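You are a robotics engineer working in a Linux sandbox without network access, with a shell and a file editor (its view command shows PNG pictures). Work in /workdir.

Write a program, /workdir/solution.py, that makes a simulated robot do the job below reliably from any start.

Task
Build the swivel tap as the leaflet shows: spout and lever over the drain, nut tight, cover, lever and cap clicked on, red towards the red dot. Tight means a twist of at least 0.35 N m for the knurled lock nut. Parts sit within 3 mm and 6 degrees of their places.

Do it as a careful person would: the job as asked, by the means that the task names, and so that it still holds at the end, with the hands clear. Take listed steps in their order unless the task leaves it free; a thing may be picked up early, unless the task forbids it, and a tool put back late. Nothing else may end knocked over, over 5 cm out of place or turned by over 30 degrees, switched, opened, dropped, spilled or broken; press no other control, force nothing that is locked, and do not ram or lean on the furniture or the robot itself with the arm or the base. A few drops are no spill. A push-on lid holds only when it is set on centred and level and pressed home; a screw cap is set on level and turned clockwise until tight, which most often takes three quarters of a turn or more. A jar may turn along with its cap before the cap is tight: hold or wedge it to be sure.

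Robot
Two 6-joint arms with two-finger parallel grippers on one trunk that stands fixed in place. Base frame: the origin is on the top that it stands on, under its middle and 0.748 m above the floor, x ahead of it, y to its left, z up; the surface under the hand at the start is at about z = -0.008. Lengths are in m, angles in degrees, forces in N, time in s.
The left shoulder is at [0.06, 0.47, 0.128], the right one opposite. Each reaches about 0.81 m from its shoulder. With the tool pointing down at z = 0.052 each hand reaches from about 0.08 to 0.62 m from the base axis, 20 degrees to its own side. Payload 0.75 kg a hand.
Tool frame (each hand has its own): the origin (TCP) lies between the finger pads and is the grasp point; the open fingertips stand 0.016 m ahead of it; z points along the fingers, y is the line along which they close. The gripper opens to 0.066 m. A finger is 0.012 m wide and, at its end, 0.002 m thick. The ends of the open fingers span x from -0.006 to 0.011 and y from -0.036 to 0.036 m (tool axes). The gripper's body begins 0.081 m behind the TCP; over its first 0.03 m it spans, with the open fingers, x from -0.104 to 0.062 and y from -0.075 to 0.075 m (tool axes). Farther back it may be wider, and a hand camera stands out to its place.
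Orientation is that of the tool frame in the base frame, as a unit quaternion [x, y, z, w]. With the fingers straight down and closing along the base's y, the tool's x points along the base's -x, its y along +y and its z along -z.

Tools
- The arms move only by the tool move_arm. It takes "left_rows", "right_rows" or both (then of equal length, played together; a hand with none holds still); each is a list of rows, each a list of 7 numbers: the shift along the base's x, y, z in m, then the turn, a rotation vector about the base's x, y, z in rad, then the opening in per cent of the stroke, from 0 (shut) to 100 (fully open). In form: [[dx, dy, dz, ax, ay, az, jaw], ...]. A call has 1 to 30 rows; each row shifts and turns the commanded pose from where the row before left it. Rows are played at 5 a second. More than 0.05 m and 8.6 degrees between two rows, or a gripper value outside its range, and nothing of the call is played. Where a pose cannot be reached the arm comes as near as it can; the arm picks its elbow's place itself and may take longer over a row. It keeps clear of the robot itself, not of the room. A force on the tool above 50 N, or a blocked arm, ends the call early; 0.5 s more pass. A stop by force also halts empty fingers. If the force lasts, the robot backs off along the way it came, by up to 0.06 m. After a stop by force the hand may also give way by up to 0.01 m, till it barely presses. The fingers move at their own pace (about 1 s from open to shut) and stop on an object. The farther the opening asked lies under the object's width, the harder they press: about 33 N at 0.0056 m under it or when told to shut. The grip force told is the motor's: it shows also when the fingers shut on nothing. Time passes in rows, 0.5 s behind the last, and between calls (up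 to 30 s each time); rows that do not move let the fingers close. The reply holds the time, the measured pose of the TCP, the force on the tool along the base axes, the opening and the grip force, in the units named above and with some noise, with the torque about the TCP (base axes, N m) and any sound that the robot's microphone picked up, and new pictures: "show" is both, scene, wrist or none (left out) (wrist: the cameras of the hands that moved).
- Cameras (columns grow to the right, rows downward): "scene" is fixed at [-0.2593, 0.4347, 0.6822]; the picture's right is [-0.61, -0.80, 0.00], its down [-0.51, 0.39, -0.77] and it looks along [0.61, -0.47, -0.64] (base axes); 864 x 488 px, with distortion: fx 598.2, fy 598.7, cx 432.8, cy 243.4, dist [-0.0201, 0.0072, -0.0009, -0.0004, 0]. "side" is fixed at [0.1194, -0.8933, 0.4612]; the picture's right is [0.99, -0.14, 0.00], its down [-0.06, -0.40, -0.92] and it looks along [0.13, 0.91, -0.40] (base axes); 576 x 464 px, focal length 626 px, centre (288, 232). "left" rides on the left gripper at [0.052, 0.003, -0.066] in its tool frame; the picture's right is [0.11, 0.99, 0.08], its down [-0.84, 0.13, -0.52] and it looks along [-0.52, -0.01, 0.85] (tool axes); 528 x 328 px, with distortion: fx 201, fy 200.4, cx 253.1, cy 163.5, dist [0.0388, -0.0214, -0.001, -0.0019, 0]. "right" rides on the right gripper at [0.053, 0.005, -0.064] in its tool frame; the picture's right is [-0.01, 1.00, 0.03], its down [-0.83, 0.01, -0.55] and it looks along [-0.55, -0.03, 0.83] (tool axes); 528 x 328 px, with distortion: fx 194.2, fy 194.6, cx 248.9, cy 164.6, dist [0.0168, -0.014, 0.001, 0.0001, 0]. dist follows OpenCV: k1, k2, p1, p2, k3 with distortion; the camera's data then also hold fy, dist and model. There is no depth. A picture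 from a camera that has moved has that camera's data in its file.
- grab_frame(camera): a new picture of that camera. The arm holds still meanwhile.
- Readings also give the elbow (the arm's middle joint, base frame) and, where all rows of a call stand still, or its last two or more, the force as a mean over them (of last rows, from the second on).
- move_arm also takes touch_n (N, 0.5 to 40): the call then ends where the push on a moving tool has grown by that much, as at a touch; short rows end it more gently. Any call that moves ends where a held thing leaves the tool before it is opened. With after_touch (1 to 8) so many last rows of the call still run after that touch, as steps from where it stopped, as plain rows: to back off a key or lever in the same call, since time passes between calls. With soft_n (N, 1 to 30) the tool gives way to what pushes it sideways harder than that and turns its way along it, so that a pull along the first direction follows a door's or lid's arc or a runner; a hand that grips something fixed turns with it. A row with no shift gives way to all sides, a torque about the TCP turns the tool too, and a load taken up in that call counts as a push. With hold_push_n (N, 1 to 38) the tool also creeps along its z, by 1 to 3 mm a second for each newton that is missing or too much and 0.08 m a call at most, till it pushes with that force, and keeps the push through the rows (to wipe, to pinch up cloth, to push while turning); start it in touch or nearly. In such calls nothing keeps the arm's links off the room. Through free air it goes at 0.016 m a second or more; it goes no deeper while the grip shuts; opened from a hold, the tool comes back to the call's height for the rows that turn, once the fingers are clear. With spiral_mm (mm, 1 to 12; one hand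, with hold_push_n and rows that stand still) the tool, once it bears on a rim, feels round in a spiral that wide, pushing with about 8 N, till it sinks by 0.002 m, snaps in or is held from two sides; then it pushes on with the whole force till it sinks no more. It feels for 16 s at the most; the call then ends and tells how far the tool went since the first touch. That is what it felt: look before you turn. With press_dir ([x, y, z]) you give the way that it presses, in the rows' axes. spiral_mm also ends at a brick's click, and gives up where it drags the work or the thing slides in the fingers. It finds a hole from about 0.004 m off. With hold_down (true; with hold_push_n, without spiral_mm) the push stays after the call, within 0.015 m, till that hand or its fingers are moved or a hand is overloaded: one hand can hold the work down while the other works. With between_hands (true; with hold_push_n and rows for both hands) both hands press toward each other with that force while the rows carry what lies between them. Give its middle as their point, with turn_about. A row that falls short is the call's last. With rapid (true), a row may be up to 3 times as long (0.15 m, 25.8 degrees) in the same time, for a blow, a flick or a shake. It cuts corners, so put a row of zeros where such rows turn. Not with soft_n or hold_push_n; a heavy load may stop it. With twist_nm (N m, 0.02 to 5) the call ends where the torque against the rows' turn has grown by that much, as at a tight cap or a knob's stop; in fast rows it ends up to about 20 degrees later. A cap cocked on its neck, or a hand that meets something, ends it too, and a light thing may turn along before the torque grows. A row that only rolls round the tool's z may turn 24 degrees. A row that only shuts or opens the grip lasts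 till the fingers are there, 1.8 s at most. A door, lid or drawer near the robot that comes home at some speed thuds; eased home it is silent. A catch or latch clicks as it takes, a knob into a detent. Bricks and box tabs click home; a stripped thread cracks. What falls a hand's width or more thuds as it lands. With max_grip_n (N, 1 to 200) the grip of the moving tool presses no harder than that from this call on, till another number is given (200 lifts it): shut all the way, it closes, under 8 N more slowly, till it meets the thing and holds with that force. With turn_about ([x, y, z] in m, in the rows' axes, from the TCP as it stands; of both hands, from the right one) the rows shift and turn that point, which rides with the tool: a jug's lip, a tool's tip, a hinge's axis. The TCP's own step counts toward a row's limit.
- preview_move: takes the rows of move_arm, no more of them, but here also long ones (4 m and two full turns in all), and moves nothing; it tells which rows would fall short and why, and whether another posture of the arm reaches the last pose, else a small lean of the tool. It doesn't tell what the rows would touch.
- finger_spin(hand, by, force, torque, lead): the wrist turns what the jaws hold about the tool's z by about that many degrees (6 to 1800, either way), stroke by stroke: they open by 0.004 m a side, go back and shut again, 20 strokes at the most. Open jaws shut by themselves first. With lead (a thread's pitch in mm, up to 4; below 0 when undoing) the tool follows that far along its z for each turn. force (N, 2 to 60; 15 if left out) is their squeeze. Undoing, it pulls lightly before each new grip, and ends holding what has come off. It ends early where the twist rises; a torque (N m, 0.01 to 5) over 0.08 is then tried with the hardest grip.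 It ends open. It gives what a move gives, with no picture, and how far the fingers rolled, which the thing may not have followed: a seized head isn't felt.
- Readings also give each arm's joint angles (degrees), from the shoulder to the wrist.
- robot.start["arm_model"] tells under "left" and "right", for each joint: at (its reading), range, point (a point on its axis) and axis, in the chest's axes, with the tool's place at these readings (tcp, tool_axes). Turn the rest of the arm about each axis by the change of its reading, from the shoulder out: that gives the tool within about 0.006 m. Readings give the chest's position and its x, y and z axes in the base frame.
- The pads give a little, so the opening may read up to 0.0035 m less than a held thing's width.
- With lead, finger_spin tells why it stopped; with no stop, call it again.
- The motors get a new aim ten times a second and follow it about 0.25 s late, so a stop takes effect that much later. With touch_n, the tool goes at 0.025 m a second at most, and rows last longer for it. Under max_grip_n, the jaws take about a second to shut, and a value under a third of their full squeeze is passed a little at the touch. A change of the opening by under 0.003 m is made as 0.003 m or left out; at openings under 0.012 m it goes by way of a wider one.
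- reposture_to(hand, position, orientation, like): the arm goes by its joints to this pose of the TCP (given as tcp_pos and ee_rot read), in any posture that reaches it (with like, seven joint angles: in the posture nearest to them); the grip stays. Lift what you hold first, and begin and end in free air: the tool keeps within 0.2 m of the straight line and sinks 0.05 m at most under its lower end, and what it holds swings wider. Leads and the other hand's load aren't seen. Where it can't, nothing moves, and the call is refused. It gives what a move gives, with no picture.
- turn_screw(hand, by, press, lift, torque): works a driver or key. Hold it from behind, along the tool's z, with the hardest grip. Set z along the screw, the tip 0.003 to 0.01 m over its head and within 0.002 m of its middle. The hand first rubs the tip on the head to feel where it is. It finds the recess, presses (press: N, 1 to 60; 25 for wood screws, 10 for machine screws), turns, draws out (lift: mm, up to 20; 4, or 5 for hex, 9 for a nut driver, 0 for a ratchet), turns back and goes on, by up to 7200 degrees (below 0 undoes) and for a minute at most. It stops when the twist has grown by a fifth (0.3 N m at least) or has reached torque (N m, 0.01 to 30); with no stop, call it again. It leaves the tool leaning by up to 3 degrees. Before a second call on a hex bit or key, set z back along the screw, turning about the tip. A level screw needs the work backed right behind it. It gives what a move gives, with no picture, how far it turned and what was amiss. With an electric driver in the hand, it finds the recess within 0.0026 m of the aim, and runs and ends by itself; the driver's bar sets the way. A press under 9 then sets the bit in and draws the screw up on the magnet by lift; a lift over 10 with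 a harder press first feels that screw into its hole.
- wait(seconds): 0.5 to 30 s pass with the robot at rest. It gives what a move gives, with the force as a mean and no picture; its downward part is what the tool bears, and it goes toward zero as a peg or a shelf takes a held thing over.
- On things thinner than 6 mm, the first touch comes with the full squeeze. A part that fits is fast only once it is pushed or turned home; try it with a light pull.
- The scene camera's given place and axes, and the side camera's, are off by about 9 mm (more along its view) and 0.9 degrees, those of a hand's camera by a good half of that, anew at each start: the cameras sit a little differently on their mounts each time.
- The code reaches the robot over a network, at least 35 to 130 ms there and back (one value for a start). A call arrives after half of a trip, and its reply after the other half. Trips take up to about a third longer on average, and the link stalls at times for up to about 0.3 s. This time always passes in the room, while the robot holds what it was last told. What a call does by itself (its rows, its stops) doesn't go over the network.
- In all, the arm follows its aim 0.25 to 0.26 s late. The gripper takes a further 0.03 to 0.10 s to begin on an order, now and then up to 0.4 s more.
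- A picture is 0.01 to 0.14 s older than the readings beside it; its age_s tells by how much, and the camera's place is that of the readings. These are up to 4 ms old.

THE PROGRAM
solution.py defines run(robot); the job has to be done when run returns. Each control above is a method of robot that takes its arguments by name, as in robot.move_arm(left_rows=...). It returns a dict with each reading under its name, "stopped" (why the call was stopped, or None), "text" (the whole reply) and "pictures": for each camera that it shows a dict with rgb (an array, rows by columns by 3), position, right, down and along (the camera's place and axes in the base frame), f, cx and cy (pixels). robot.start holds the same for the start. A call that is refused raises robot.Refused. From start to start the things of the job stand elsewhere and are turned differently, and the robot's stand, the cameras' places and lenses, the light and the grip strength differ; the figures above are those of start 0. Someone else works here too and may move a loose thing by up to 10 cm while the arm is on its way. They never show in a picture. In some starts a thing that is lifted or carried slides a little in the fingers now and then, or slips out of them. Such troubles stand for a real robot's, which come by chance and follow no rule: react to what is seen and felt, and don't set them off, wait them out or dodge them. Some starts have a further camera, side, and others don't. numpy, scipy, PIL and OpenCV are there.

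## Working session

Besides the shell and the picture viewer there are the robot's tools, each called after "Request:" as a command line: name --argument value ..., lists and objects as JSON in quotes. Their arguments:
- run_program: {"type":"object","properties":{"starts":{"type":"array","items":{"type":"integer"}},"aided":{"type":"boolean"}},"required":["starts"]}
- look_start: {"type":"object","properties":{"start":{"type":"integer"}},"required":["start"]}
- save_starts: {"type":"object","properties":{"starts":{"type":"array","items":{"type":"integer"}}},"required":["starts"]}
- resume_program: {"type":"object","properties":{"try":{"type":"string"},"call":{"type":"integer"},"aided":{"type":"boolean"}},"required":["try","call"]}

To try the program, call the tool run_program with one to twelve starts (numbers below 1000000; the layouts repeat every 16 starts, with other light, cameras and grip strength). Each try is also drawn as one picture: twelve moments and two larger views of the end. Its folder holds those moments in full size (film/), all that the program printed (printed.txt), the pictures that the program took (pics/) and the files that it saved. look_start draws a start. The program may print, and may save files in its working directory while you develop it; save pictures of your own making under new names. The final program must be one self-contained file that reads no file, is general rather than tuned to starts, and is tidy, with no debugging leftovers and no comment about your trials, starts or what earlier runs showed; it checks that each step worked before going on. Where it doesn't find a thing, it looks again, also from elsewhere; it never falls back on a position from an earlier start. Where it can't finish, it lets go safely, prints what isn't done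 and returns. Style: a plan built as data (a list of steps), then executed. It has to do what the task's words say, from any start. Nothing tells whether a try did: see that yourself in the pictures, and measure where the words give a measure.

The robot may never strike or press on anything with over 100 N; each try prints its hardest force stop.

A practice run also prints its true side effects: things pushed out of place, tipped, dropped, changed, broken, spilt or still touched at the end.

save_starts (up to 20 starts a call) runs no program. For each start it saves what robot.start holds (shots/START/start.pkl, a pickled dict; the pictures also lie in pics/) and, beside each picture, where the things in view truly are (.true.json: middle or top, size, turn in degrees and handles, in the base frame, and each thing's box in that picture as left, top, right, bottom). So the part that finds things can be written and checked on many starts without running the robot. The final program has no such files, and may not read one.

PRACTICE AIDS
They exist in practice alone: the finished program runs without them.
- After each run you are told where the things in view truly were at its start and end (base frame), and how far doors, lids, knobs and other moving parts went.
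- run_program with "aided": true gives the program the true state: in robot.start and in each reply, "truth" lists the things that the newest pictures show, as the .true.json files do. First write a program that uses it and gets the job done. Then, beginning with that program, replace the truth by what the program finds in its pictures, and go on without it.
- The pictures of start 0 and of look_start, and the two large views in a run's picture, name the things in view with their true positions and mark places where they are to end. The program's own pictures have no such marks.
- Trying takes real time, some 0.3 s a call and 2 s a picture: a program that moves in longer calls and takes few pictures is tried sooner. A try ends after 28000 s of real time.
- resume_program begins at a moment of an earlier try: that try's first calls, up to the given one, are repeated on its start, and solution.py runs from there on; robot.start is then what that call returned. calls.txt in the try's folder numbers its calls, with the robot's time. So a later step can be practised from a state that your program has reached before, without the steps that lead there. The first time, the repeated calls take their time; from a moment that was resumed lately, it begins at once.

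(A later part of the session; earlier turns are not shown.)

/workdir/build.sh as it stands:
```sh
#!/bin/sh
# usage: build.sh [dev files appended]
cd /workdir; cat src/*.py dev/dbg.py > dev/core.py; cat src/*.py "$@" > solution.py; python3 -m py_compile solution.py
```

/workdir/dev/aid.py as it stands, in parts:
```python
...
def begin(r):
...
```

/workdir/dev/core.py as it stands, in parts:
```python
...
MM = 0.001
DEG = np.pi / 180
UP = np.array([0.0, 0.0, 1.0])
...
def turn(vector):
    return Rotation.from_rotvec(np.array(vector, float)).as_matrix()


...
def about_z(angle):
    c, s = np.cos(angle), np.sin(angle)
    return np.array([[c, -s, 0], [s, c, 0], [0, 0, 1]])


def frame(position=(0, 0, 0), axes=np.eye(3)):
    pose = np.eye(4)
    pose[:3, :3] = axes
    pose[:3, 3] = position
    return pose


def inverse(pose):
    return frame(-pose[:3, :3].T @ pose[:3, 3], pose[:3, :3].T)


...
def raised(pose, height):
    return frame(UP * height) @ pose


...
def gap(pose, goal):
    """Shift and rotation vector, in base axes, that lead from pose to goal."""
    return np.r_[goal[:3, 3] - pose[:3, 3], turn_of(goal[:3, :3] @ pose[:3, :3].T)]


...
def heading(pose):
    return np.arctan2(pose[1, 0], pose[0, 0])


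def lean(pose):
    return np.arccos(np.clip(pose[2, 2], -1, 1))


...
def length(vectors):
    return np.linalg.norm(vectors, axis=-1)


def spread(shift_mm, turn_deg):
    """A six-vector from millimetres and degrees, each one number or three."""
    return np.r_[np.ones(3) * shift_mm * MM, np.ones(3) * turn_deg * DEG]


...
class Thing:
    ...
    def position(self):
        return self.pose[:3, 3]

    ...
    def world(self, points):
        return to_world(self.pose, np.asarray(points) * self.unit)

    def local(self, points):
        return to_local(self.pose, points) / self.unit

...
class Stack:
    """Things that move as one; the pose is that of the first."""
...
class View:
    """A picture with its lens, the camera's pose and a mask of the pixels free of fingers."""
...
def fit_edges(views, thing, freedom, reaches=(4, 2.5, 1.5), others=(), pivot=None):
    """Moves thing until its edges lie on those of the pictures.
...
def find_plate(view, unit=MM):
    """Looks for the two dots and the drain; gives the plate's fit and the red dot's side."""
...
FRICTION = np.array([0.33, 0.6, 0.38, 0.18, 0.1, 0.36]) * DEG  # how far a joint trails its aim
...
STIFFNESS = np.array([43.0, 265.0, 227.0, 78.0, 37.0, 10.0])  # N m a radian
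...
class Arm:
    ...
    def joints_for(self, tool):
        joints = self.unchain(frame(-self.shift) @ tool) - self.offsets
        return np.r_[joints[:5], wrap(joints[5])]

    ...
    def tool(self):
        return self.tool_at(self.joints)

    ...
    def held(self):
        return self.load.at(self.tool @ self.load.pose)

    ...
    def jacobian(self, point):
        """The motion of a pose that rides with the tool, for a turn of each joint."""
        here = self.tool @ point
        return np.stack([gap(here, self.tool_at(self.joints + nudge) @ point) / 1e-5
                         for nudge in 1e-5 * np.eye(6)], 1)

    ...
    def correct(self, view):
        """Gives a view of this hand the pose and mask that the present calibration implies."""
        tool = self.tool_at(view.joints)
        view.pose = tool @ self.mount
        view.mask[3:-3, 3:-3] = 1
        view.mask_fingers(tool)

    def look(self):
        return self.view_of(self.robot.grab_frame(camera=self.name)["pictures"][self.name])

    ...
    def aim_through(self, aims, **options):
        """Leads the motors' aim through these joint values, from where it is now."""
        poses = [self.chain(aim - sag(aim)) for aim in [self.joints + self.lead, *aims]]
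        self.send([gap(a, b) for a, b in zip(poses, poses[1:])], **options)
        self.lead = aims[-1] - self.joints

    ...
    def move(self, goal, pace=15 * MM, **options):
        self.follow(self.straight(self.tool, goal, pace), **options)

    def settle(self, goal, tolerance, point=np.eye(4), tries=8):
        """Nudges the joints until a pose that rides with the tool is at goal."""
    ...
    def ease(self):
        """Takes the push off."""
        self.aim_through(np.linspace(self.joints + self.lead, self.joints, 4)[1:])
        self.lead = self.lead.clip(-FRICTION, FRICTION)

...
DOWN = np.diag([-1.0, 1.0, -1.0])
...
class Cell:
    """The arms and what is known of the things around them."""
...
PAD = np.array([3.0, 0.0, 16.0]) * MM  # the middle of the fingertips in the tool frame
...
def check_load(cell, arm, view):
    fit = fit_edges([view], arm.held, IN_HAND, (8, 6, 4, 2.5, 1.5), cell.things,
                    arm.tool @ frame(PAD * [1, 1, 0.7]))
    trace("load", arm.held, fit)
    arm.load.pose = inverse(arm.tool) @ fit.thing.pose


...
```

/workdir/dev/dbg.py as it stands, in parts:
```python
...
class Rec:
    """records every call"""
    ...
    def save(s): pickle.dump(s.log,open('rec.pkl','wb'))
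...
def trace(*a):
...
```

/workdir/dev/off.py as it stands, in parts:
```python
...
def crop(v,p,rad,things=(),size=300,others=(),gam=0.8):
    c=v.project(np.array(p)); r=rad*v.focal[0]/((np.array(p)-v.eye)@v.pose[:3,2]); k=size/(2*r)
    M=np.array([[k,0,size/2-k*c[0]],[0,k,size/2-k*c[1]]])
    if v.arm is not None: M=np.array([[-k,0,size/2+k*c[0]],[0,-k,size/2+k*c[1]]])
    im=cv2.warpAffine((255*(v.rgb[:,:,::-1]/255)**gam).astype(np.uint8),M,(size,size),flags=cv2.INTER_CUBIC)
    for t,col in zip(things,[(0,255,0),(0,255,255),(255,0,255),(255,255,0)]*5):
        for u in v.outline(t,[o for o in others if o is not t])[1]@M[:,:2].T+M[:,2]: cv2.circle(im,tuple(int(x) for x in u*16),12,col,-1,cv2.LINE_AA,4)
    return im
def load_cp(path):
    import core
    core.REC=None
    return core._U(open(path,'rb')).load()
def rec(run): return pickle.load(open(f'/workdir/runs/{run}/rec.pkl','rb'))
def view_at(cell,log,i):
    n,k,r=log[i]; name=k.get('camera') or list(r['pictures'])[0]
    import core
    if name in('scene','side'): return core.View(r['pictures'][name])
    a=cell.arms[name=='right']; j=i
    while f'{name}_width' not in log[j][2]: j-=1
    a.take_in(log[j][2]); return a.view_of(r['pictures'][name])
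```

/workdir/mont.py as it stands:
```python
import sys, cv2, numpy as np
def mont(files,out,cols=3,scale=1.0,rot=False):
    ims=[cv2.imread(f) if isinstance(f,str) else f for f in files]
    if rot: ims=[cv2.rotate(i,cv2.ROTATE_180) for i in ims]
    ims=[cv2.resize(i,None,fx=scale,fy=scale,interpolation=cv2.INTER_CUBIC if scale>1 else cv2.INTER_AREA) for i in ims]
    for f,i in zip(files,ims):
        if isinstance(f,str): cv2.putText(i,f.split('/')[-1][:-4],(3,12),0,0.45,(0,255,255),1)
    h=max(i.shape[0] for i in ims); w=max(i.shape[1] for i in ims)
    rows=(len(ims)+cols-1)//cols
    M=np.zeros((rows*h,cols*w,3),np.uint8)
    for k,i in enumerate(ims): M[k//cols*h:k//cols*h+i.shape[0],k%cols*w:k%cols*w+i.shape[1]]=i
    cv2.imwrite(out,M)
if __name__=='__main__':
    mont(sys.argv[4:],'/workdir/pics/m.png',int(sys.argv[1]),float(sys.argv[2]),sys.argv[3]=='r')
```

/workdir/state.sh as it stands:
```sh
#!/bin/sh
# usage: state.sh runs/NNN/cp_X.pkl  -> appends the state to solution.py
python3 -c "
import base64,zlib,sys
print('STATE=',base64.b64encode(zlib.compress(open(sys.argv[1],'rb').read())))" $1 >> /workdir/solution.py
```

```bash
cd /workdir; rm -rf runs/027_start10/printed.txt; cat > dev/e11.py <<'E'
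def guide(arm,poses,forces,down=False):
    P=arm.load.pose; J=arm.jacobian(P)[:3]; last=arm.joints; aims=[]
    for p,f in zip(poses,np.broadcast_to(forces,(len(poses),3))):
        q=arm.joints_for(p@inverse(P)); lead=FRICTION*np.tanh((q-last)/(0.05*DEG)); last=q
        if down: lead[1]=FRICTION[1]
        aims.append(q+lead+f@J/STIFFNESS)
    arm.aim_through(aims)
def raster(arm,m,R,ref):
    way=(m[:3,3]-arm.shoulder)*[1,1,0]; way/=length(way); side=np.cross(UP,way)
    g=raised(m,3*MM); arm.move(g@inverse(arm.load.pose),.005); arm.settle(g,spread((.8,.8,1.5),1),arm.load.pose); trace('over',gap(ref,arm.held.pose),arm)
    guide(arm,[raised(m,z*MM) for z in (2,1,0,-1,-2)],-2*UP); trace('touch',gap(ref,arm.held.pose),arm)
    for a,b in ((0,3),(3,-3),(-3,0)):
        if arm.held.position[2]<m[2,3]-2*MM: break
        t=np.linspace(a,b,30); w=np.arange(1,31)*2*np.pi/6
        guide(arm,[frame((way*3*np.sin(x)+side*y-2*UP)*MM)@m for x,y in zip(w,t)],-2*UP+np.outer(np.tanh(3*np.cos(w-.5)),way)*1.5,True); trace('rub',gap(ref,arm.held.pose),arm)
def tilted(arm,m,R,ref,th=7*DEG,e=3*MM):
    way=(m[:3,3]-arm.shoulder)*[1,1,0]; way/=length(way); side=np.cross(UP,way)
    def at(tilt,off,z): return frame(m[:3,3]-way*off+UP*z,turn(-side*tilt)@m[:3,:3])
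    g=at(th,e,R*th+2*MM); arm.move(g@inverse(arm.load.pose),.005); arm.settle(g,spread((.8,.8,1.5),1),arm.load.pose); trace('over',gap(ref,arm.held.pose),arm)
    guide(arm,[at(th,e,z) for z in np.linspace(R*th+2*MM,-1.5*MM,7)[1:]],-1*UP); trace('touch',gap(ref,arm.held.pose),arm)
    s=np.linspace(0,1,9)[1:]
    guide(arm,[at(th,e*(1-1.5*k),-1.5*MM) for k in s],-1*UP+np.outer(s,way)*4); trace('slid',gap(ref,arm.held.pose),arm)
    guide(arm,[at(th*(1-k),-.5*e,-1.5*MM-R*th*k) for k in s],-2*UP+way*4); trace('level',gap(ref,arm.held.pose),arm)
def run(robot):
    r=Rec(robot); c,i0=begin(r); arm=[a for a in c.arms if a.load][0]; u=c.plate.unit
    ref=frame(c.plate.world([0,0,Z]),about_z(heading(arm.held.pose))); res=[]
    for f in FS:
      for off in OFF:
        print('==',f.__name__,off); m=frame(np.r_[off,0]*MM)@ref
        f(arm,m,RAD*u,ref)
        z=arm.held.position[2]-m[2,3]; guide(arm,[raised(m,h) for h in np.linspace(z,min(z,-6*MM),5)[1:]],-2*UP); trace('end',gap(ref,arm.held.pose),arm); res.append(round((arm.held.position[2]-m[2,3])/MM))
        arm.ease()
        for k in range(3):
            z=arm.held.position[2]-m[2,3]
            if z<4*MM: guide(arm,[raised(ref,h) for h in np.linspace(z,8*MM,6)[1:]],4*k*UP)
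        arm.ease(); check_load(c,arm,arm.look())
    print(res); r.save()
Z,RAD=111.3,23; FS=(tilted,raster); OFF=((0,0),(2,0),(0,2),(-2,0),(0,-2))
E
./build.sh dev/dbg.py dev/aid.py dev/e11.py; ./state.sh runs/019_start10/cp_390.pkl
```

```text
(no output)
```

Request:
resume_program --try "019_start10" --call 390 --aided true

```text
start 10: the program ran to its end; ended at 997 s after 133 calls; force stops 0; side effects: mx dome is still touched; picture: runs/028_start10/film.png
truly, at the start (base frame, m): slide ring middle [0.186, 0.22, -0.005], turned 97.0 degrees; chrome spout middle [0.416, 0.19, 0.01], turned -88.0 degrees; slide ring middle [0.348, 0.388, -0.005], turned -43.0 degrees; tap cartridge middle [0.106, -0.229, 0.02], turned 123.0 degrees; knurled lock nut middle [0.298, -0.164, -0.001], turned 41.0 degrees; dome cover middle [0.289, -0.239, 0.003], turned 167.0 degrees; tap lever middle [0.388, -0.297, 0.005], turned 77.0 degrees; index cap middle [0.2, -0.189, -0.004], turned -71.0 degrees; leaflet middle [0.594, -0.092, 0.126], turned -100.0 degrees
truly, at the end (base frame, m): slide ring middle [0.33, 0.033, 0.037], turned -114.0 degrees; chrome spout middle [0.28, 0.04, 0.059], turned -98.0 degrees; slide ring middle [0.329, 0.033, 0.083], turned 51.0 degrees; tap cartridge middle [0.328, 0.034, 0.097], turned -102.0 degrees; knurled lock nut middle [0.33, 0.034, 0.097], turned -34.0 degrees; dome cover middle [0.33, 0.035, 0.126], turned -64.0 degrees; tap lever middle [0.388, -0.297, 0.005], turned 77.0 degrees; index cap middle [0.2, -0.189, -0.004], turned -71.0 degrees; leaflet middle [0.594, -0.092, 0.126], turned -100.0 degrees
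truly, parts that move: plumbing toolbox lid turns from 0 (shut) to 105 (open) degrees: -0 at the start, -0 to -0 on the way, -0 at the end
over [0.6 0.3 -0.9 | 0.1 0.3 -1.4] 0.37/127 lean 0.6 true-est [ 1. -2. -3.] yaw 0 tilt 6
== raster (0, 0)
[465] over [0.7 -0.4 1.9 | -0.1 0.1 -0.1] r w49.4 g30 F[-0. -2. -3.]
[466] touch [0.7 -0.5 -2.0 | -0.1 0.1 -0.1] r w49.4 g30 F[4. 6. 2.]
[467] rub [0.5 -0.5 -8.2 | -0.7 0.2 -0.6] r w49.4 g30 F[-4. -9. -3.]
[468] end [0.3 -0.5 -11.8 | -0.4 0.2 -0.4] r w49.4 g30 F[3. 6. 3.]
[473] load cover [-0.6 -0.0 0.8 | 0.2 0.7 -3.7] 0.59/128 lean 1.0 true-est [ 2. -1. -3.] yaw 0 tilt 4
== raster (2, 0)
[474] over [1.7 -0.5 1.9 | -0.5 0.1 -0.2] r w49.4 g30 F[-4. -8. -3.]
[475] touch [1.1 0.7 -0.1 | 0.3 -0.0 -0.2] r w49.4 g30 F[-2. -3.  1.]
[476] rub [2.0 1.9 -0.1 | 0.6 -0.1 -0.4] r w49.4 g30 F[ -5. -10.  -0.]
[477] rub [2.1 2.8 0.2 | 1.0 0.1 0.0] r w49.4 g30 F[-3. -3.  3.]
[478] rub [2.2 2.4 0.2 | 0.6 -0.0 0.1] r w49.4 g30 F[-3. -6.  2.]
[479] end [2.3 2.4 0.3 | 0.7 -0.2 -0.2] r w49.4 g30 F[4. 6. 9.]
[483] load cover [-0.1 -0.1 0.1 | 0.1 0.3 -1.4] 0.60/126 lean 0.6 true-est [ 1. -1. -3.] yaw 0 tilt 3
== raster (0, 2)
[491] over [0.8 2.5 3.3 | 0.2 0.0 -0.0] r w49.4 g30 F[2. 4. 1.]
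[492] touch [0.8 0.8 -0.2 | 0.2 -0.2 -0.0] r w49.4 g30 F[4. 6. 8.]
[493] rub [1.0 2.2 -0.5 | 0.3 -0.3 -0.2] r w49.4 g30 F[ -4. -11.   2.]
[494] rub [1.0 2.0 -0.6 | 0.5 -0.2 -0.0] r w49.3 g30 F[-5. -8.  0.]
[495] rub [1.0 2.1 -0.7 | 0.1 -0.1 0.0] r w49.3 g30 F[-5. -9.  5.]
[496] end [1.0 2.0 -0.7 | 0.3 -0.2 -0.0] r w49.3 g30 F[4. 7. 9.]
[500] load cover [-0.0 -0.0 0.0 | -0.1 0.0 0.1] 0.56/127 lean 0.4 true-est [ 1. -1. -4.] yaw 0 tilt 5
== raster (-2, 0)
[503] over [-2.1 -0.1 3.1 | -0.0 0.1 -0.1] r w49.3 g30 F[-0. -0. -1.]
[504] touch [-2.5 -1.3 2.1 | 0.2 -0.1 -0.1] r w49.3 g30 F[-2. -5.  2.]
[505] rub [-1.6 2.5 1.1 | 0.4 -0.4 -0.3] r w49.3 g30 F[ 1. -0.  1.]
[506] rub [-2.6 2.1 1.1 | 0.6 -0.3 0.6] r w49.3 g30 F[-5. -8.  4.]
[507] rub [-0.1 -1.1 -9.3 | -0.7 0.2 -0.3] r w49.3 g29 F[-3. -5. -3.]
[508] end [-0.5 -0.4 -10.9 | 0.0 -0.0 -0.3] r w49.3 g29 F[ 5. 11.  5.]
[512] load cover [0.2 0.1 0.5 | -0.4 -0.7 4.0] 0.74/126 lean 0.8 true-est [ 1. -1. -2.] yaw 0 tilt 2
== raster (0, -2)
[516] over [-0.5 -2.2 4.1 | -0.2 -0.0 0.1] r w49.3 g30 F[-4. -5. -3.]
[517] touch [0.1 -1.4 0.7 | 0.4 -0.3 -0.0] r w49.3 g30 F[3. 7. 8.]
[518] rub [0.1 0.0 -8.2 | -0.1 0.1 0.0] r w49.3 g30 F[2. 3. 0.]
[519] end [-0.1 -1.1 -15.2 | -0.2 0.3 -0.1] r w49.3 g29 F[ 4. 11. -1.]
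[523] load cover [-0.1 -0.1 0.2 | -0.2 -0.3 1.5] 0.86/126 lean 0.2 true-est [ 1. -1. -2.] yaw 0 tilt 1
[-11, -7, -5, -11, -8, -12, 0, -1, -11, -15]
```

```bash
cd /workdir && head -46 runs/028_start10/printed.txt | cut -c1-150
```

```text
== tilted (0, 0)
[393] over [-0.9 -2.8 3.7 | 6.3 -3.2 -0.3] r w49.8 g31 F[4. 6. 0.]
[394] touch [-1.4 -4.0 -0.4 | 6.2 -3.3 -0.2] r w49.8 g31 F[4. 6. 7.]
[395] slid [0.3 -0.1 1.4 | 6.1 -3.3 -0.1] r w49.8 g31 F[-10. -18.  -1.]
[396] level [0.3 0.4 -3.5 | -0.2 -0.1 -0.0] r w49.8 g31 F[-10. -19.  -1.]
[397] end [-0.7 -1.2 -10.9 | -0.5 0.2 -0.1] r w49.8 g32 F[ 2.  1. -3.]
[402] load cover [-0.1 -0.3 0.6 | -0.1 -0.1 0.7] 0.80/127 lean 0.8 true-est [ 1. -1. -1.] yaw 0 tilt 1
== tilted (2, 0)
[405] over [0.1 -3.2 4.0 | 5.8 -3.4 0.2] r w49.4 g30 F[ 2.  1. -1.]
[406] touch [0.5 -3.4 1.7 | 5.9 -3.1 -0.1] r w49.4 g30 F[2. 4. 5.]
[407] slid [0.2 0.7 0.2 | 6.0 -2.9 0.3] r w49.4 g30 F[-10. -18.   0.]
[408] level [0.1 0.9 -3.1 | -0.0 0.4 0.2] r w49.4 g30 F[-10. -20.  -0.]
[409] end [0.2 0.2 -7.1 | -0.1 0.3 0.2] r w49.4 g30 F[1. 4. 0.]
[413] load cover [0.3 -0.2 -0.5 | -0.2 -0.3 1.7] 0.58/128 lean 0.3 true-est [ 1. -1. -3.] yaw 0 tilt 5
== tilted (0, 2)
[417] over [-0.9 -1.3 5.0 | 6.1 -3.2 -0.2] r w49.4 g30 F[-1. -2. -2.]
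[418] touch [-1.2 -0.9 0.7 | 6.2 -3.4 -0.1] r w49.4 g30 F[2. 3. 2.]
[419] slid [0.4 1.1 0.0 | 5.8 -3.4 0.1] r w49.4 g30 F[-11. -20.   0.]
[420] level [0.7 1.1 -3.2 | -0.2 -0.1 0.0] r w49.4 g30 F[-11. -23.  -1.]
[421] end [0.5 0.6 -4.5 | -0.3 -0.0 0.0] r w49.4 g30 F[3. 5. 3.]
[426] load cover [-0.2 0.0 0.0 | -0.1 -0.1 0.6] 0.48/128 lean 1.2 true-est [ 2. -1. -3.] yaw 0 tilt 5
== tilted (-2, 0)
[435] over [-3.2 -1.0 5.6 | 6.5 -3.4 -0.0] r w49.4 g30 F[2. 4. 2.]
[436] touch [-3.9 -2.9 0.4 | 6.2 -3.4 -0.2] r w49.4 g30 F[2. 5. 8.]
[437] slid [0.5 1.2 -3.0 | 6.2 -3.6 -0.2] r w49.4 g30 F[ -5. -12.  -2.]
[438] level [0.2 0.7 -6.7 | 0.1 -0.2 -0.2] r w49.4 g30 F[ -8. -16.  -1.]
[439] end [0.1 -0.3 -11.1 | -0.1 -0.1 -0.1] r w49.4 g30 F[6. 8. 0.]
[444] load cover [0.3 0.1 -0.1 | -0.3 -0.5 2.6] 0.52/128 lean 0.4 true-est [ 1. -1. -4.] yaw 0 tilt 6
== tilted (0, -2)
[452] over [-1.6 -4.5 4.4 | 6.2 -3.1 -0.0] r w49.4 g30 F[-2. -4. -2.]
[453] touch [0.0 -4.2 0.4 | 6.6 -3.6 -0.2] r w49.4 g30 F[2. 3. 4.]
[454] slid [1.0 0.5 -0.9 | 6.4 -3.4 0.0] r w49.4 g30 F[ -8. -14.  -0.]
[455] level [0.6 0.5 -4.8 | 0.4 -0.2 0.0] r w49.4 g30 F[ -9. -15.   0.]
[456] end [-0.1 -0.7 -7.5 | 0.1 0.0 -0.1] r w49.4 g30 F[ 2.  4. -1.]
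[460] load cover [0.6 0.3 -0.9 | 0.1 0.3 -1.4] 0.37/127 lean 0.6 true-est [ 1. -2. -3.] yaw 0 tilt 6
== raster (0, 0)
[465] over [0.7 -0.4 1.9 | -0.1 0.1 -0.1] r w49.4 g30 F[-0. -2. -3.]
[466] touch [0.7 -0.5 -2.0 | -0.1 0.1 -0.1] r w49.4 g30 F[4. 6. 2.]
[467] rub [0.5 -0.5 -8.2 | -0.7 0.2 -0.6] r w49.4 g30 F[-4. -9. -3.]
[468] end [0.3 -0.5 -11.8 | -0.4 0.2 -0.4] r w49.4 g30 F[3. 6. 3.]
[473] load cover [-0.6 -0.0 0.8 | 0.2 0.7 -3.7] 0.59/128 lean 1.0 true-est [ 2. -1. -3.] yaw 0 tilt 4
== raster (2, 0)
[474] over [1.7 -0.5 1.9 | -0.5 0.1 -0.2] r w49.4 g30 F[-4. -8. -3.]
[475] touch [1.1 0.7 -0.1 | 0.3 -0.0 -0.2] r w49.4 g30 F[-2. -3.  1.]
[476] rub [2.0 1.9 -0.1 | 0.6 -0.1 -0.4] r w49.4 g30 F[ -5. -10.  -0.]
[477] rub [2.1 2.8 0.2 | 1.0 0.1 0.0] r w49.4 g30 F[-3. -3.  3.]
```

```bash
cd /workdir && cat dev/t16.py | head -20; cat > dev/t24.py <<'E'
from off import *
from core import *
import core
ims=[]
for run,cp,base,pairs in (('019_start10',390,369,[(387,391),(411,410)]),('023_start10',None,405,[(418,417)]),('024_start10',444,422,[(459,458)]),('025_start10',442,422,[(438,443),(457,456)])):
  for own,obs in pairs:
    c=load_cp(f'/workdir/runs/{run}/cp_{cp}.pkl' if cp else '/workdir/runs/019_start10/cp_390.pkl')[0]; L=rec(run)
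    vo=view_at(c,L,obs-base); v=view_at(c,L,own-base); a=v.arm; out=[]
    for w in (v,vo):
        oth=c.built+c.loose+[a.held]; piv=raised(c.plate.pose,.1)
        f=fit_edges([w],c.plate,spread(2,.02),(6,4,2.5,1.5),oth,piv); d=c.plate.position-f.thing.position; w.arm.shift=w.arm.shift+d; w.arm.correct(w)
        top=Stack([c.plate]+c.built); f2=fit_edges([w],Stack(c.built[::-1][:3]),spread(.3,.02),(2.5,1.5),[a.held]+c.built[:-3],piv)
        out+=[(d/MM).round(1),round(f.share,2),f.shown,((f2.thing.pose-c.built[-1].pose)[:3,3]/MM).round(1),round(f2.share,2)]
    print(run,own,*out)
    h=a.held
    if own>obs:
        f=fit_edges([v,vo],h,spread(3,3),(8,6,4,2.5,1.5,1.5),c.things,a.tool@frame(PAD*[1,1,.7])); print('   held',c.plate.local(h.position).round(1),'->',c.plate.local(f.thing.position).round(1),round(lean(f.thing.pose)/DEG,1),round(f.share,2)); h=f.thing
    ims.append(crop(vo,c.plate.world([0,0,100]),.06,[h,c.plate]+c.built,500,c.things+[h]))
mont(ims,'/workdir/pics/m.png',3)
E
./build.sh; cd dev; python3 t24.py
```

```text
from off import *
from core import *
import time
SEATS=[(RING,36,102.5),(SPOUT,44,102.5),(RING,84,102.5),(CARTRIDGE,70,102.5),(NUT,92,130),(COVER,92,130),(LEVER,117,130),(CAP,139,145)]
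class R: pass
for s in range(16):
    r=R(); r.start=pickle.load(open(f'/workdir/shots/{s}/start.pkl','rb')); c=Cell(r)
    T={}
    for k in (s,s+16):
      for f in glob.glob(f'/workdir/shots/{k}/pics/*.true.json'):
        for t in json.load(open(f))['things']:
            if not any(n==t['name'] and length(np.subtract(p,t['centre'][:2]))<.03 for n,p in T): T[(t['name'],tuple(t['centre'][:2]))]=t
    unit=[1.069,1.040,0.964,1.078,0.930,0.937,1.003,0.968,1.041,0.994,0.930,0.999,0.943,0.980,1.021,1.048][s]*MM
    V=[View(p) for p in r.start['pictures'].values()]
    F=[f for f in (find_plate(v,unit) for v in V) if f]
    if not F: print(s,'no plate'); continue
    P=F[0][0].thing.pose; c.loose=true_things(T.values(),unit); lev=c.loose[0].position[2]
    for t in c.loose: t.pose[2,3]=lev
    c.plate=Thing(PLATE,frame((*P[:2,3],lev+10*unit),about_z(heading(P))),unit)
    c.table=Table(V,lev,c.things); c.table.room[:]=1; c.table.spots=lattice(np.arange(0.03,.42,.01),np.arange(-.4,.4,.01),[lev]); out=[]; t0=time.time()
019_start10 387 [-0.1  0.3  0.3] 0.9 62 [-0.3  0.  -0.2] 0.58 [-0.6 -0.6 -0.3] 0.97 72 [-0.3  0.1 -0.1] 0.58
019_start10 411 [-0.5  0.5 -0.5] 0.98 56 [-0.2  0.1 -0.4] 0.59 [-0.7 -0.6 -0.4] 0.97 71 [-0.2 -0.7  0.1] 0.44
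   held [  0.6   0.1 108.6] -> [ -0.6  -1.2 110.1] 8.4 0.65
023_start10 418 [-0.   0.3 -0.2] 0.95 43 [ 0.1  0.3 -0.9] 0.58 [-0.7 -0.6 -0.5] 0.97 71 [ 0.1 -0.5 -0.4] 0.75
   held [-0.5 -0.7 91.7] -> [-1.2 -1.4 92.4] 5.1 0.63
024_start10 459 [-0.4  0.1  0.1] 0.81 107 [ 0.2 -0.2 -0.1] 0.87 [-0.7 -0.3 -0. ] 0.98 42 [-0.6  0.1 -0.4] 0.77
   held [  0.2   2.2 129.3] -> [  4.7  -3.4 134.3] 2.7 0.58
025_start10 438 [-0.   0.3  0.2] 0.84 98 [ 0.3 -0.  -0.1] 0.76 [-0.5 -0.2 -0.2] 0.95 43 [-0.5  0.3 -0.1] 0.81
025_start10 457 [ 0.   0.2 -0. ] 0.8 107 [ 0.2 -0.2 -0.2] 0.9 [-0.6 -0.2 -0.1] 0.95 43 [-0.4  0.2 -0.3] 0.81
   held [ -1.    0.  121.2] -> [ -0.7  -0.8 122.2] 0.3 0.77
```

View /workdir/pics/m.png

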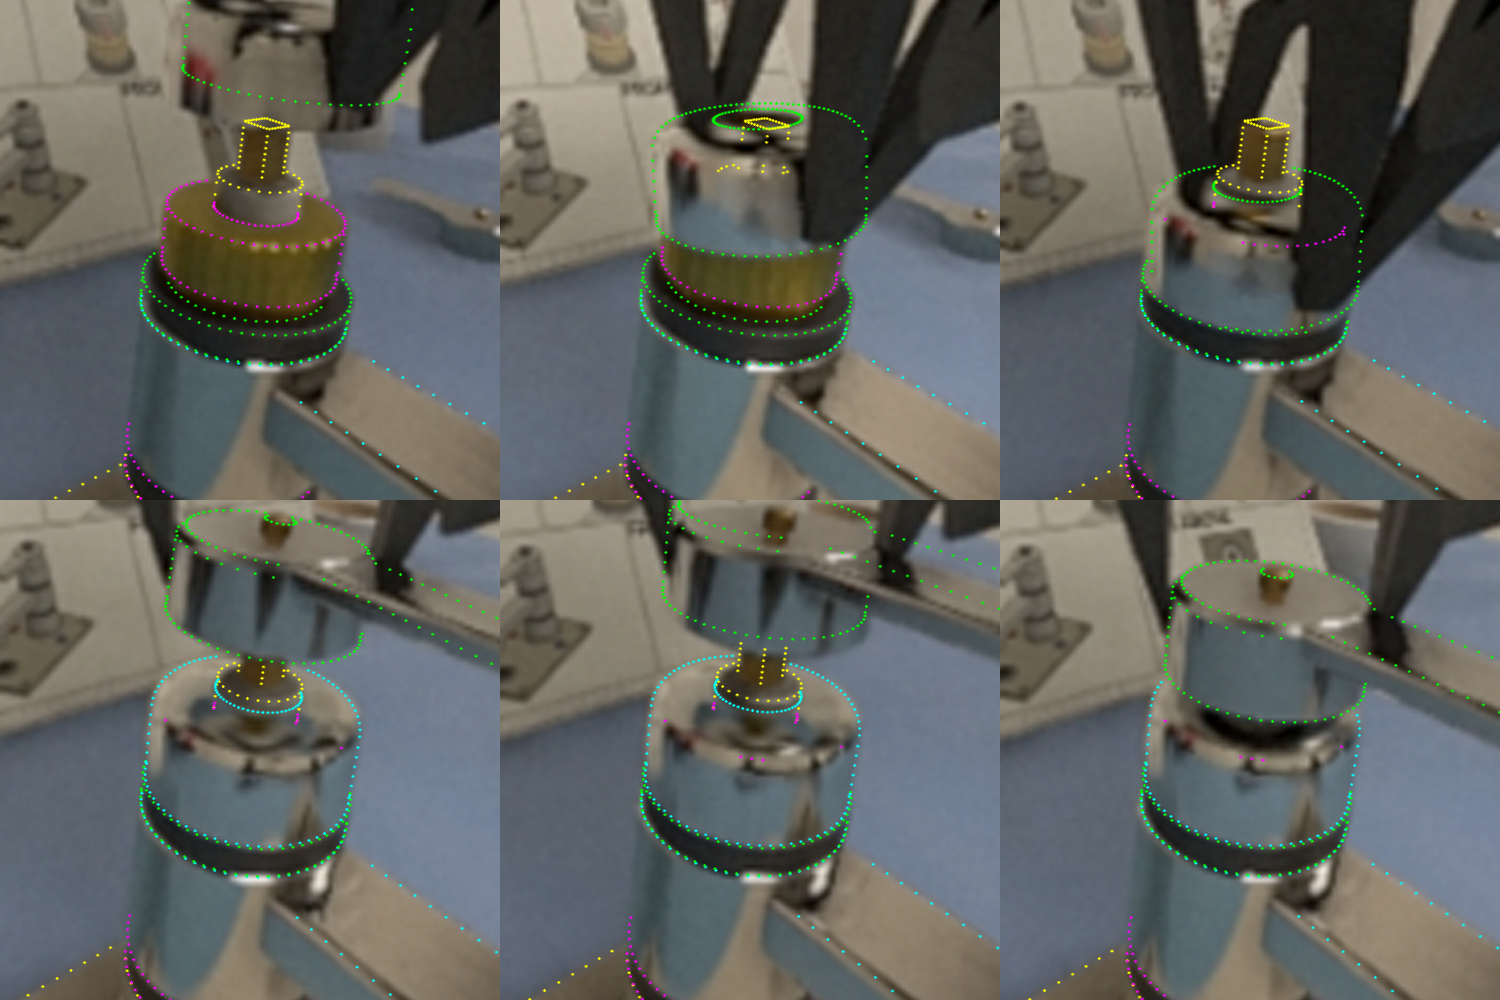

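```bash
cd /workdir; cat > dev/t25.py <<'E'
from off import *
from core import *
class R: pass
U=[1.069,1.040,0.964,1.078,0.930,0.937,1.003,0.968,1.041,0.994,0.930,0.999,0.943,0.980,1.021,1.048]
for s in range(32):
    r=R(); r.start=pickle.load(open(f'/workdir/shots/{s}/start.pkl','rb')); c=Cell(r); unit=U[s%16]*MM
    F=[f for f in (find_plate(View(r.start['pictures'][n]),unit) for n in ('scene','side') if n in r.start['pictures']) if f]
    if not F: print(s,'no plate'); continue
    P=F[0][0].thing.pose; g=frame((*P[:2,3],102*unit+.016),DOWN)
    print(s,P[:2,3].round(3),round(heading(P)/DEG),[(round(a.joints_for(g)[2]/DEG),round(length(g[:3,3]+UP*.2-a.shoulder),3)) for a in c.arms])
E
cd dev; timeout 300 python3 t25.py
```

```text
0 [0.384 0.079] 10 [(63, np.float64(0.545)), (11, np.float64(0.667))]
1 [0.365 0.072] -8 [(66, np.float64(0.538)), (11, np.float64(0.651))]
2 [ 0.349 -0.035] -13 [(11, np.float64(0.612)), (59, np.float64(0.554))]
3 [ 0.322 -0.024] -4 [(35, np.float64(0.593)), (59, np.float64(0.554))]
4 no plate
5 [0.359 0.018] 2 [(50, np.float64(0.572)), (26, np.float64(0.601))]
6 [0.367 0.114] 6 [(78, np.float64(0.507)), (11, np.float64(0.686))]
7 [0.293 0.056] -8 [(77, np.float64(0.51)), (18, np.float64(0.605))]
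8 [0.29  0.045] -1 [(73, np.float64(0.521)), (31, np.float64(0.597))]
9 [0.377 0.037] -16 [(51, np.float64(0.569)), (11, np.float64(0.627))]
10 [0.317 0.035] -9 [(66, np.float64(0.538)), (33, np.float64(0.595))]
11 [0.322 0.125] 9 [(89, np.float64(0.473)), (11, np.float64(0.678))]
12 [ 0.325 -0.022] -14 [(39, np.float64(0.589)), (60, np.float64(0.552))]
13 [ 0.32  -0.082] -2 [(11, np.float64(0.638)), (79, np.float64(0.503))]
14 [ 0.33  -0.033] 8 [(25, np.float64(0.602)), (62, np.float64(0.549))]
15 [0.281 0.078] 9 [(83, np.float64(0.491)), (11, np.float64(0.622))]
16 [0.372 0.06 ] 9 [(60, np.float64(0.552)), (11, np.float64(0.645))]
17 [0.376 0.088] -7 [(68, np.float64(0.532)), (11, np.float64(0.67))]
18 [ 0.34  -0.019] -12 [(34, np.float64(0.594)), (55, np.float64(0.562))]
19 [ 0.305 -0.016] -5 [(46, np.float64(0.579)), (60, np.float64(0.552))]
20 [0.393 0.036] -5 [(47, np.float64(0.577)), (11, np.float64(0.633))]
21 [ 0.368 -0.007] 3 [(31, np.float64(0.597)), (41, np.float64(0.586))]
22 [0.384 0.133] 6 [(79, np.float64(0.504)), (11, np.float64(0.711))]
23 [0.293 0.037] -7 [(71, np.float64(0.525)), (39, np.float64(0.589))]
24 [0.285 0.041] -2 [(72, np.float64(0.522)), (37, np.float64(0.591))]
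25 [0.342 0.031] -15 [(59, np.float64(0.555)), (16, np.float64(0.606))]
26 [0.32  0.033] -9 [(65, np.float64(0.541)), (33, np.float64(0.595))]
27 [0.315 0.107] 7 [(86, np.float64(0.483)), (11, np.float64(0.659))]
28 [ 0.335 -0.028] -14 [(30, np.float64(0.598)), (60, np.float64(0.552))]
29 [ 0.322 -0.089] -3 [(11, np.float64(0.645)), (80, np.float64(0.5))]
30 [ 0.335 -0.073] 7 [(11, np.float64(0.638)), (73, np.float64(0.52))]
31 [0.279 0.078] 10 [(84, np.float64(0.489)), (11, np.float64(0.622))]
```

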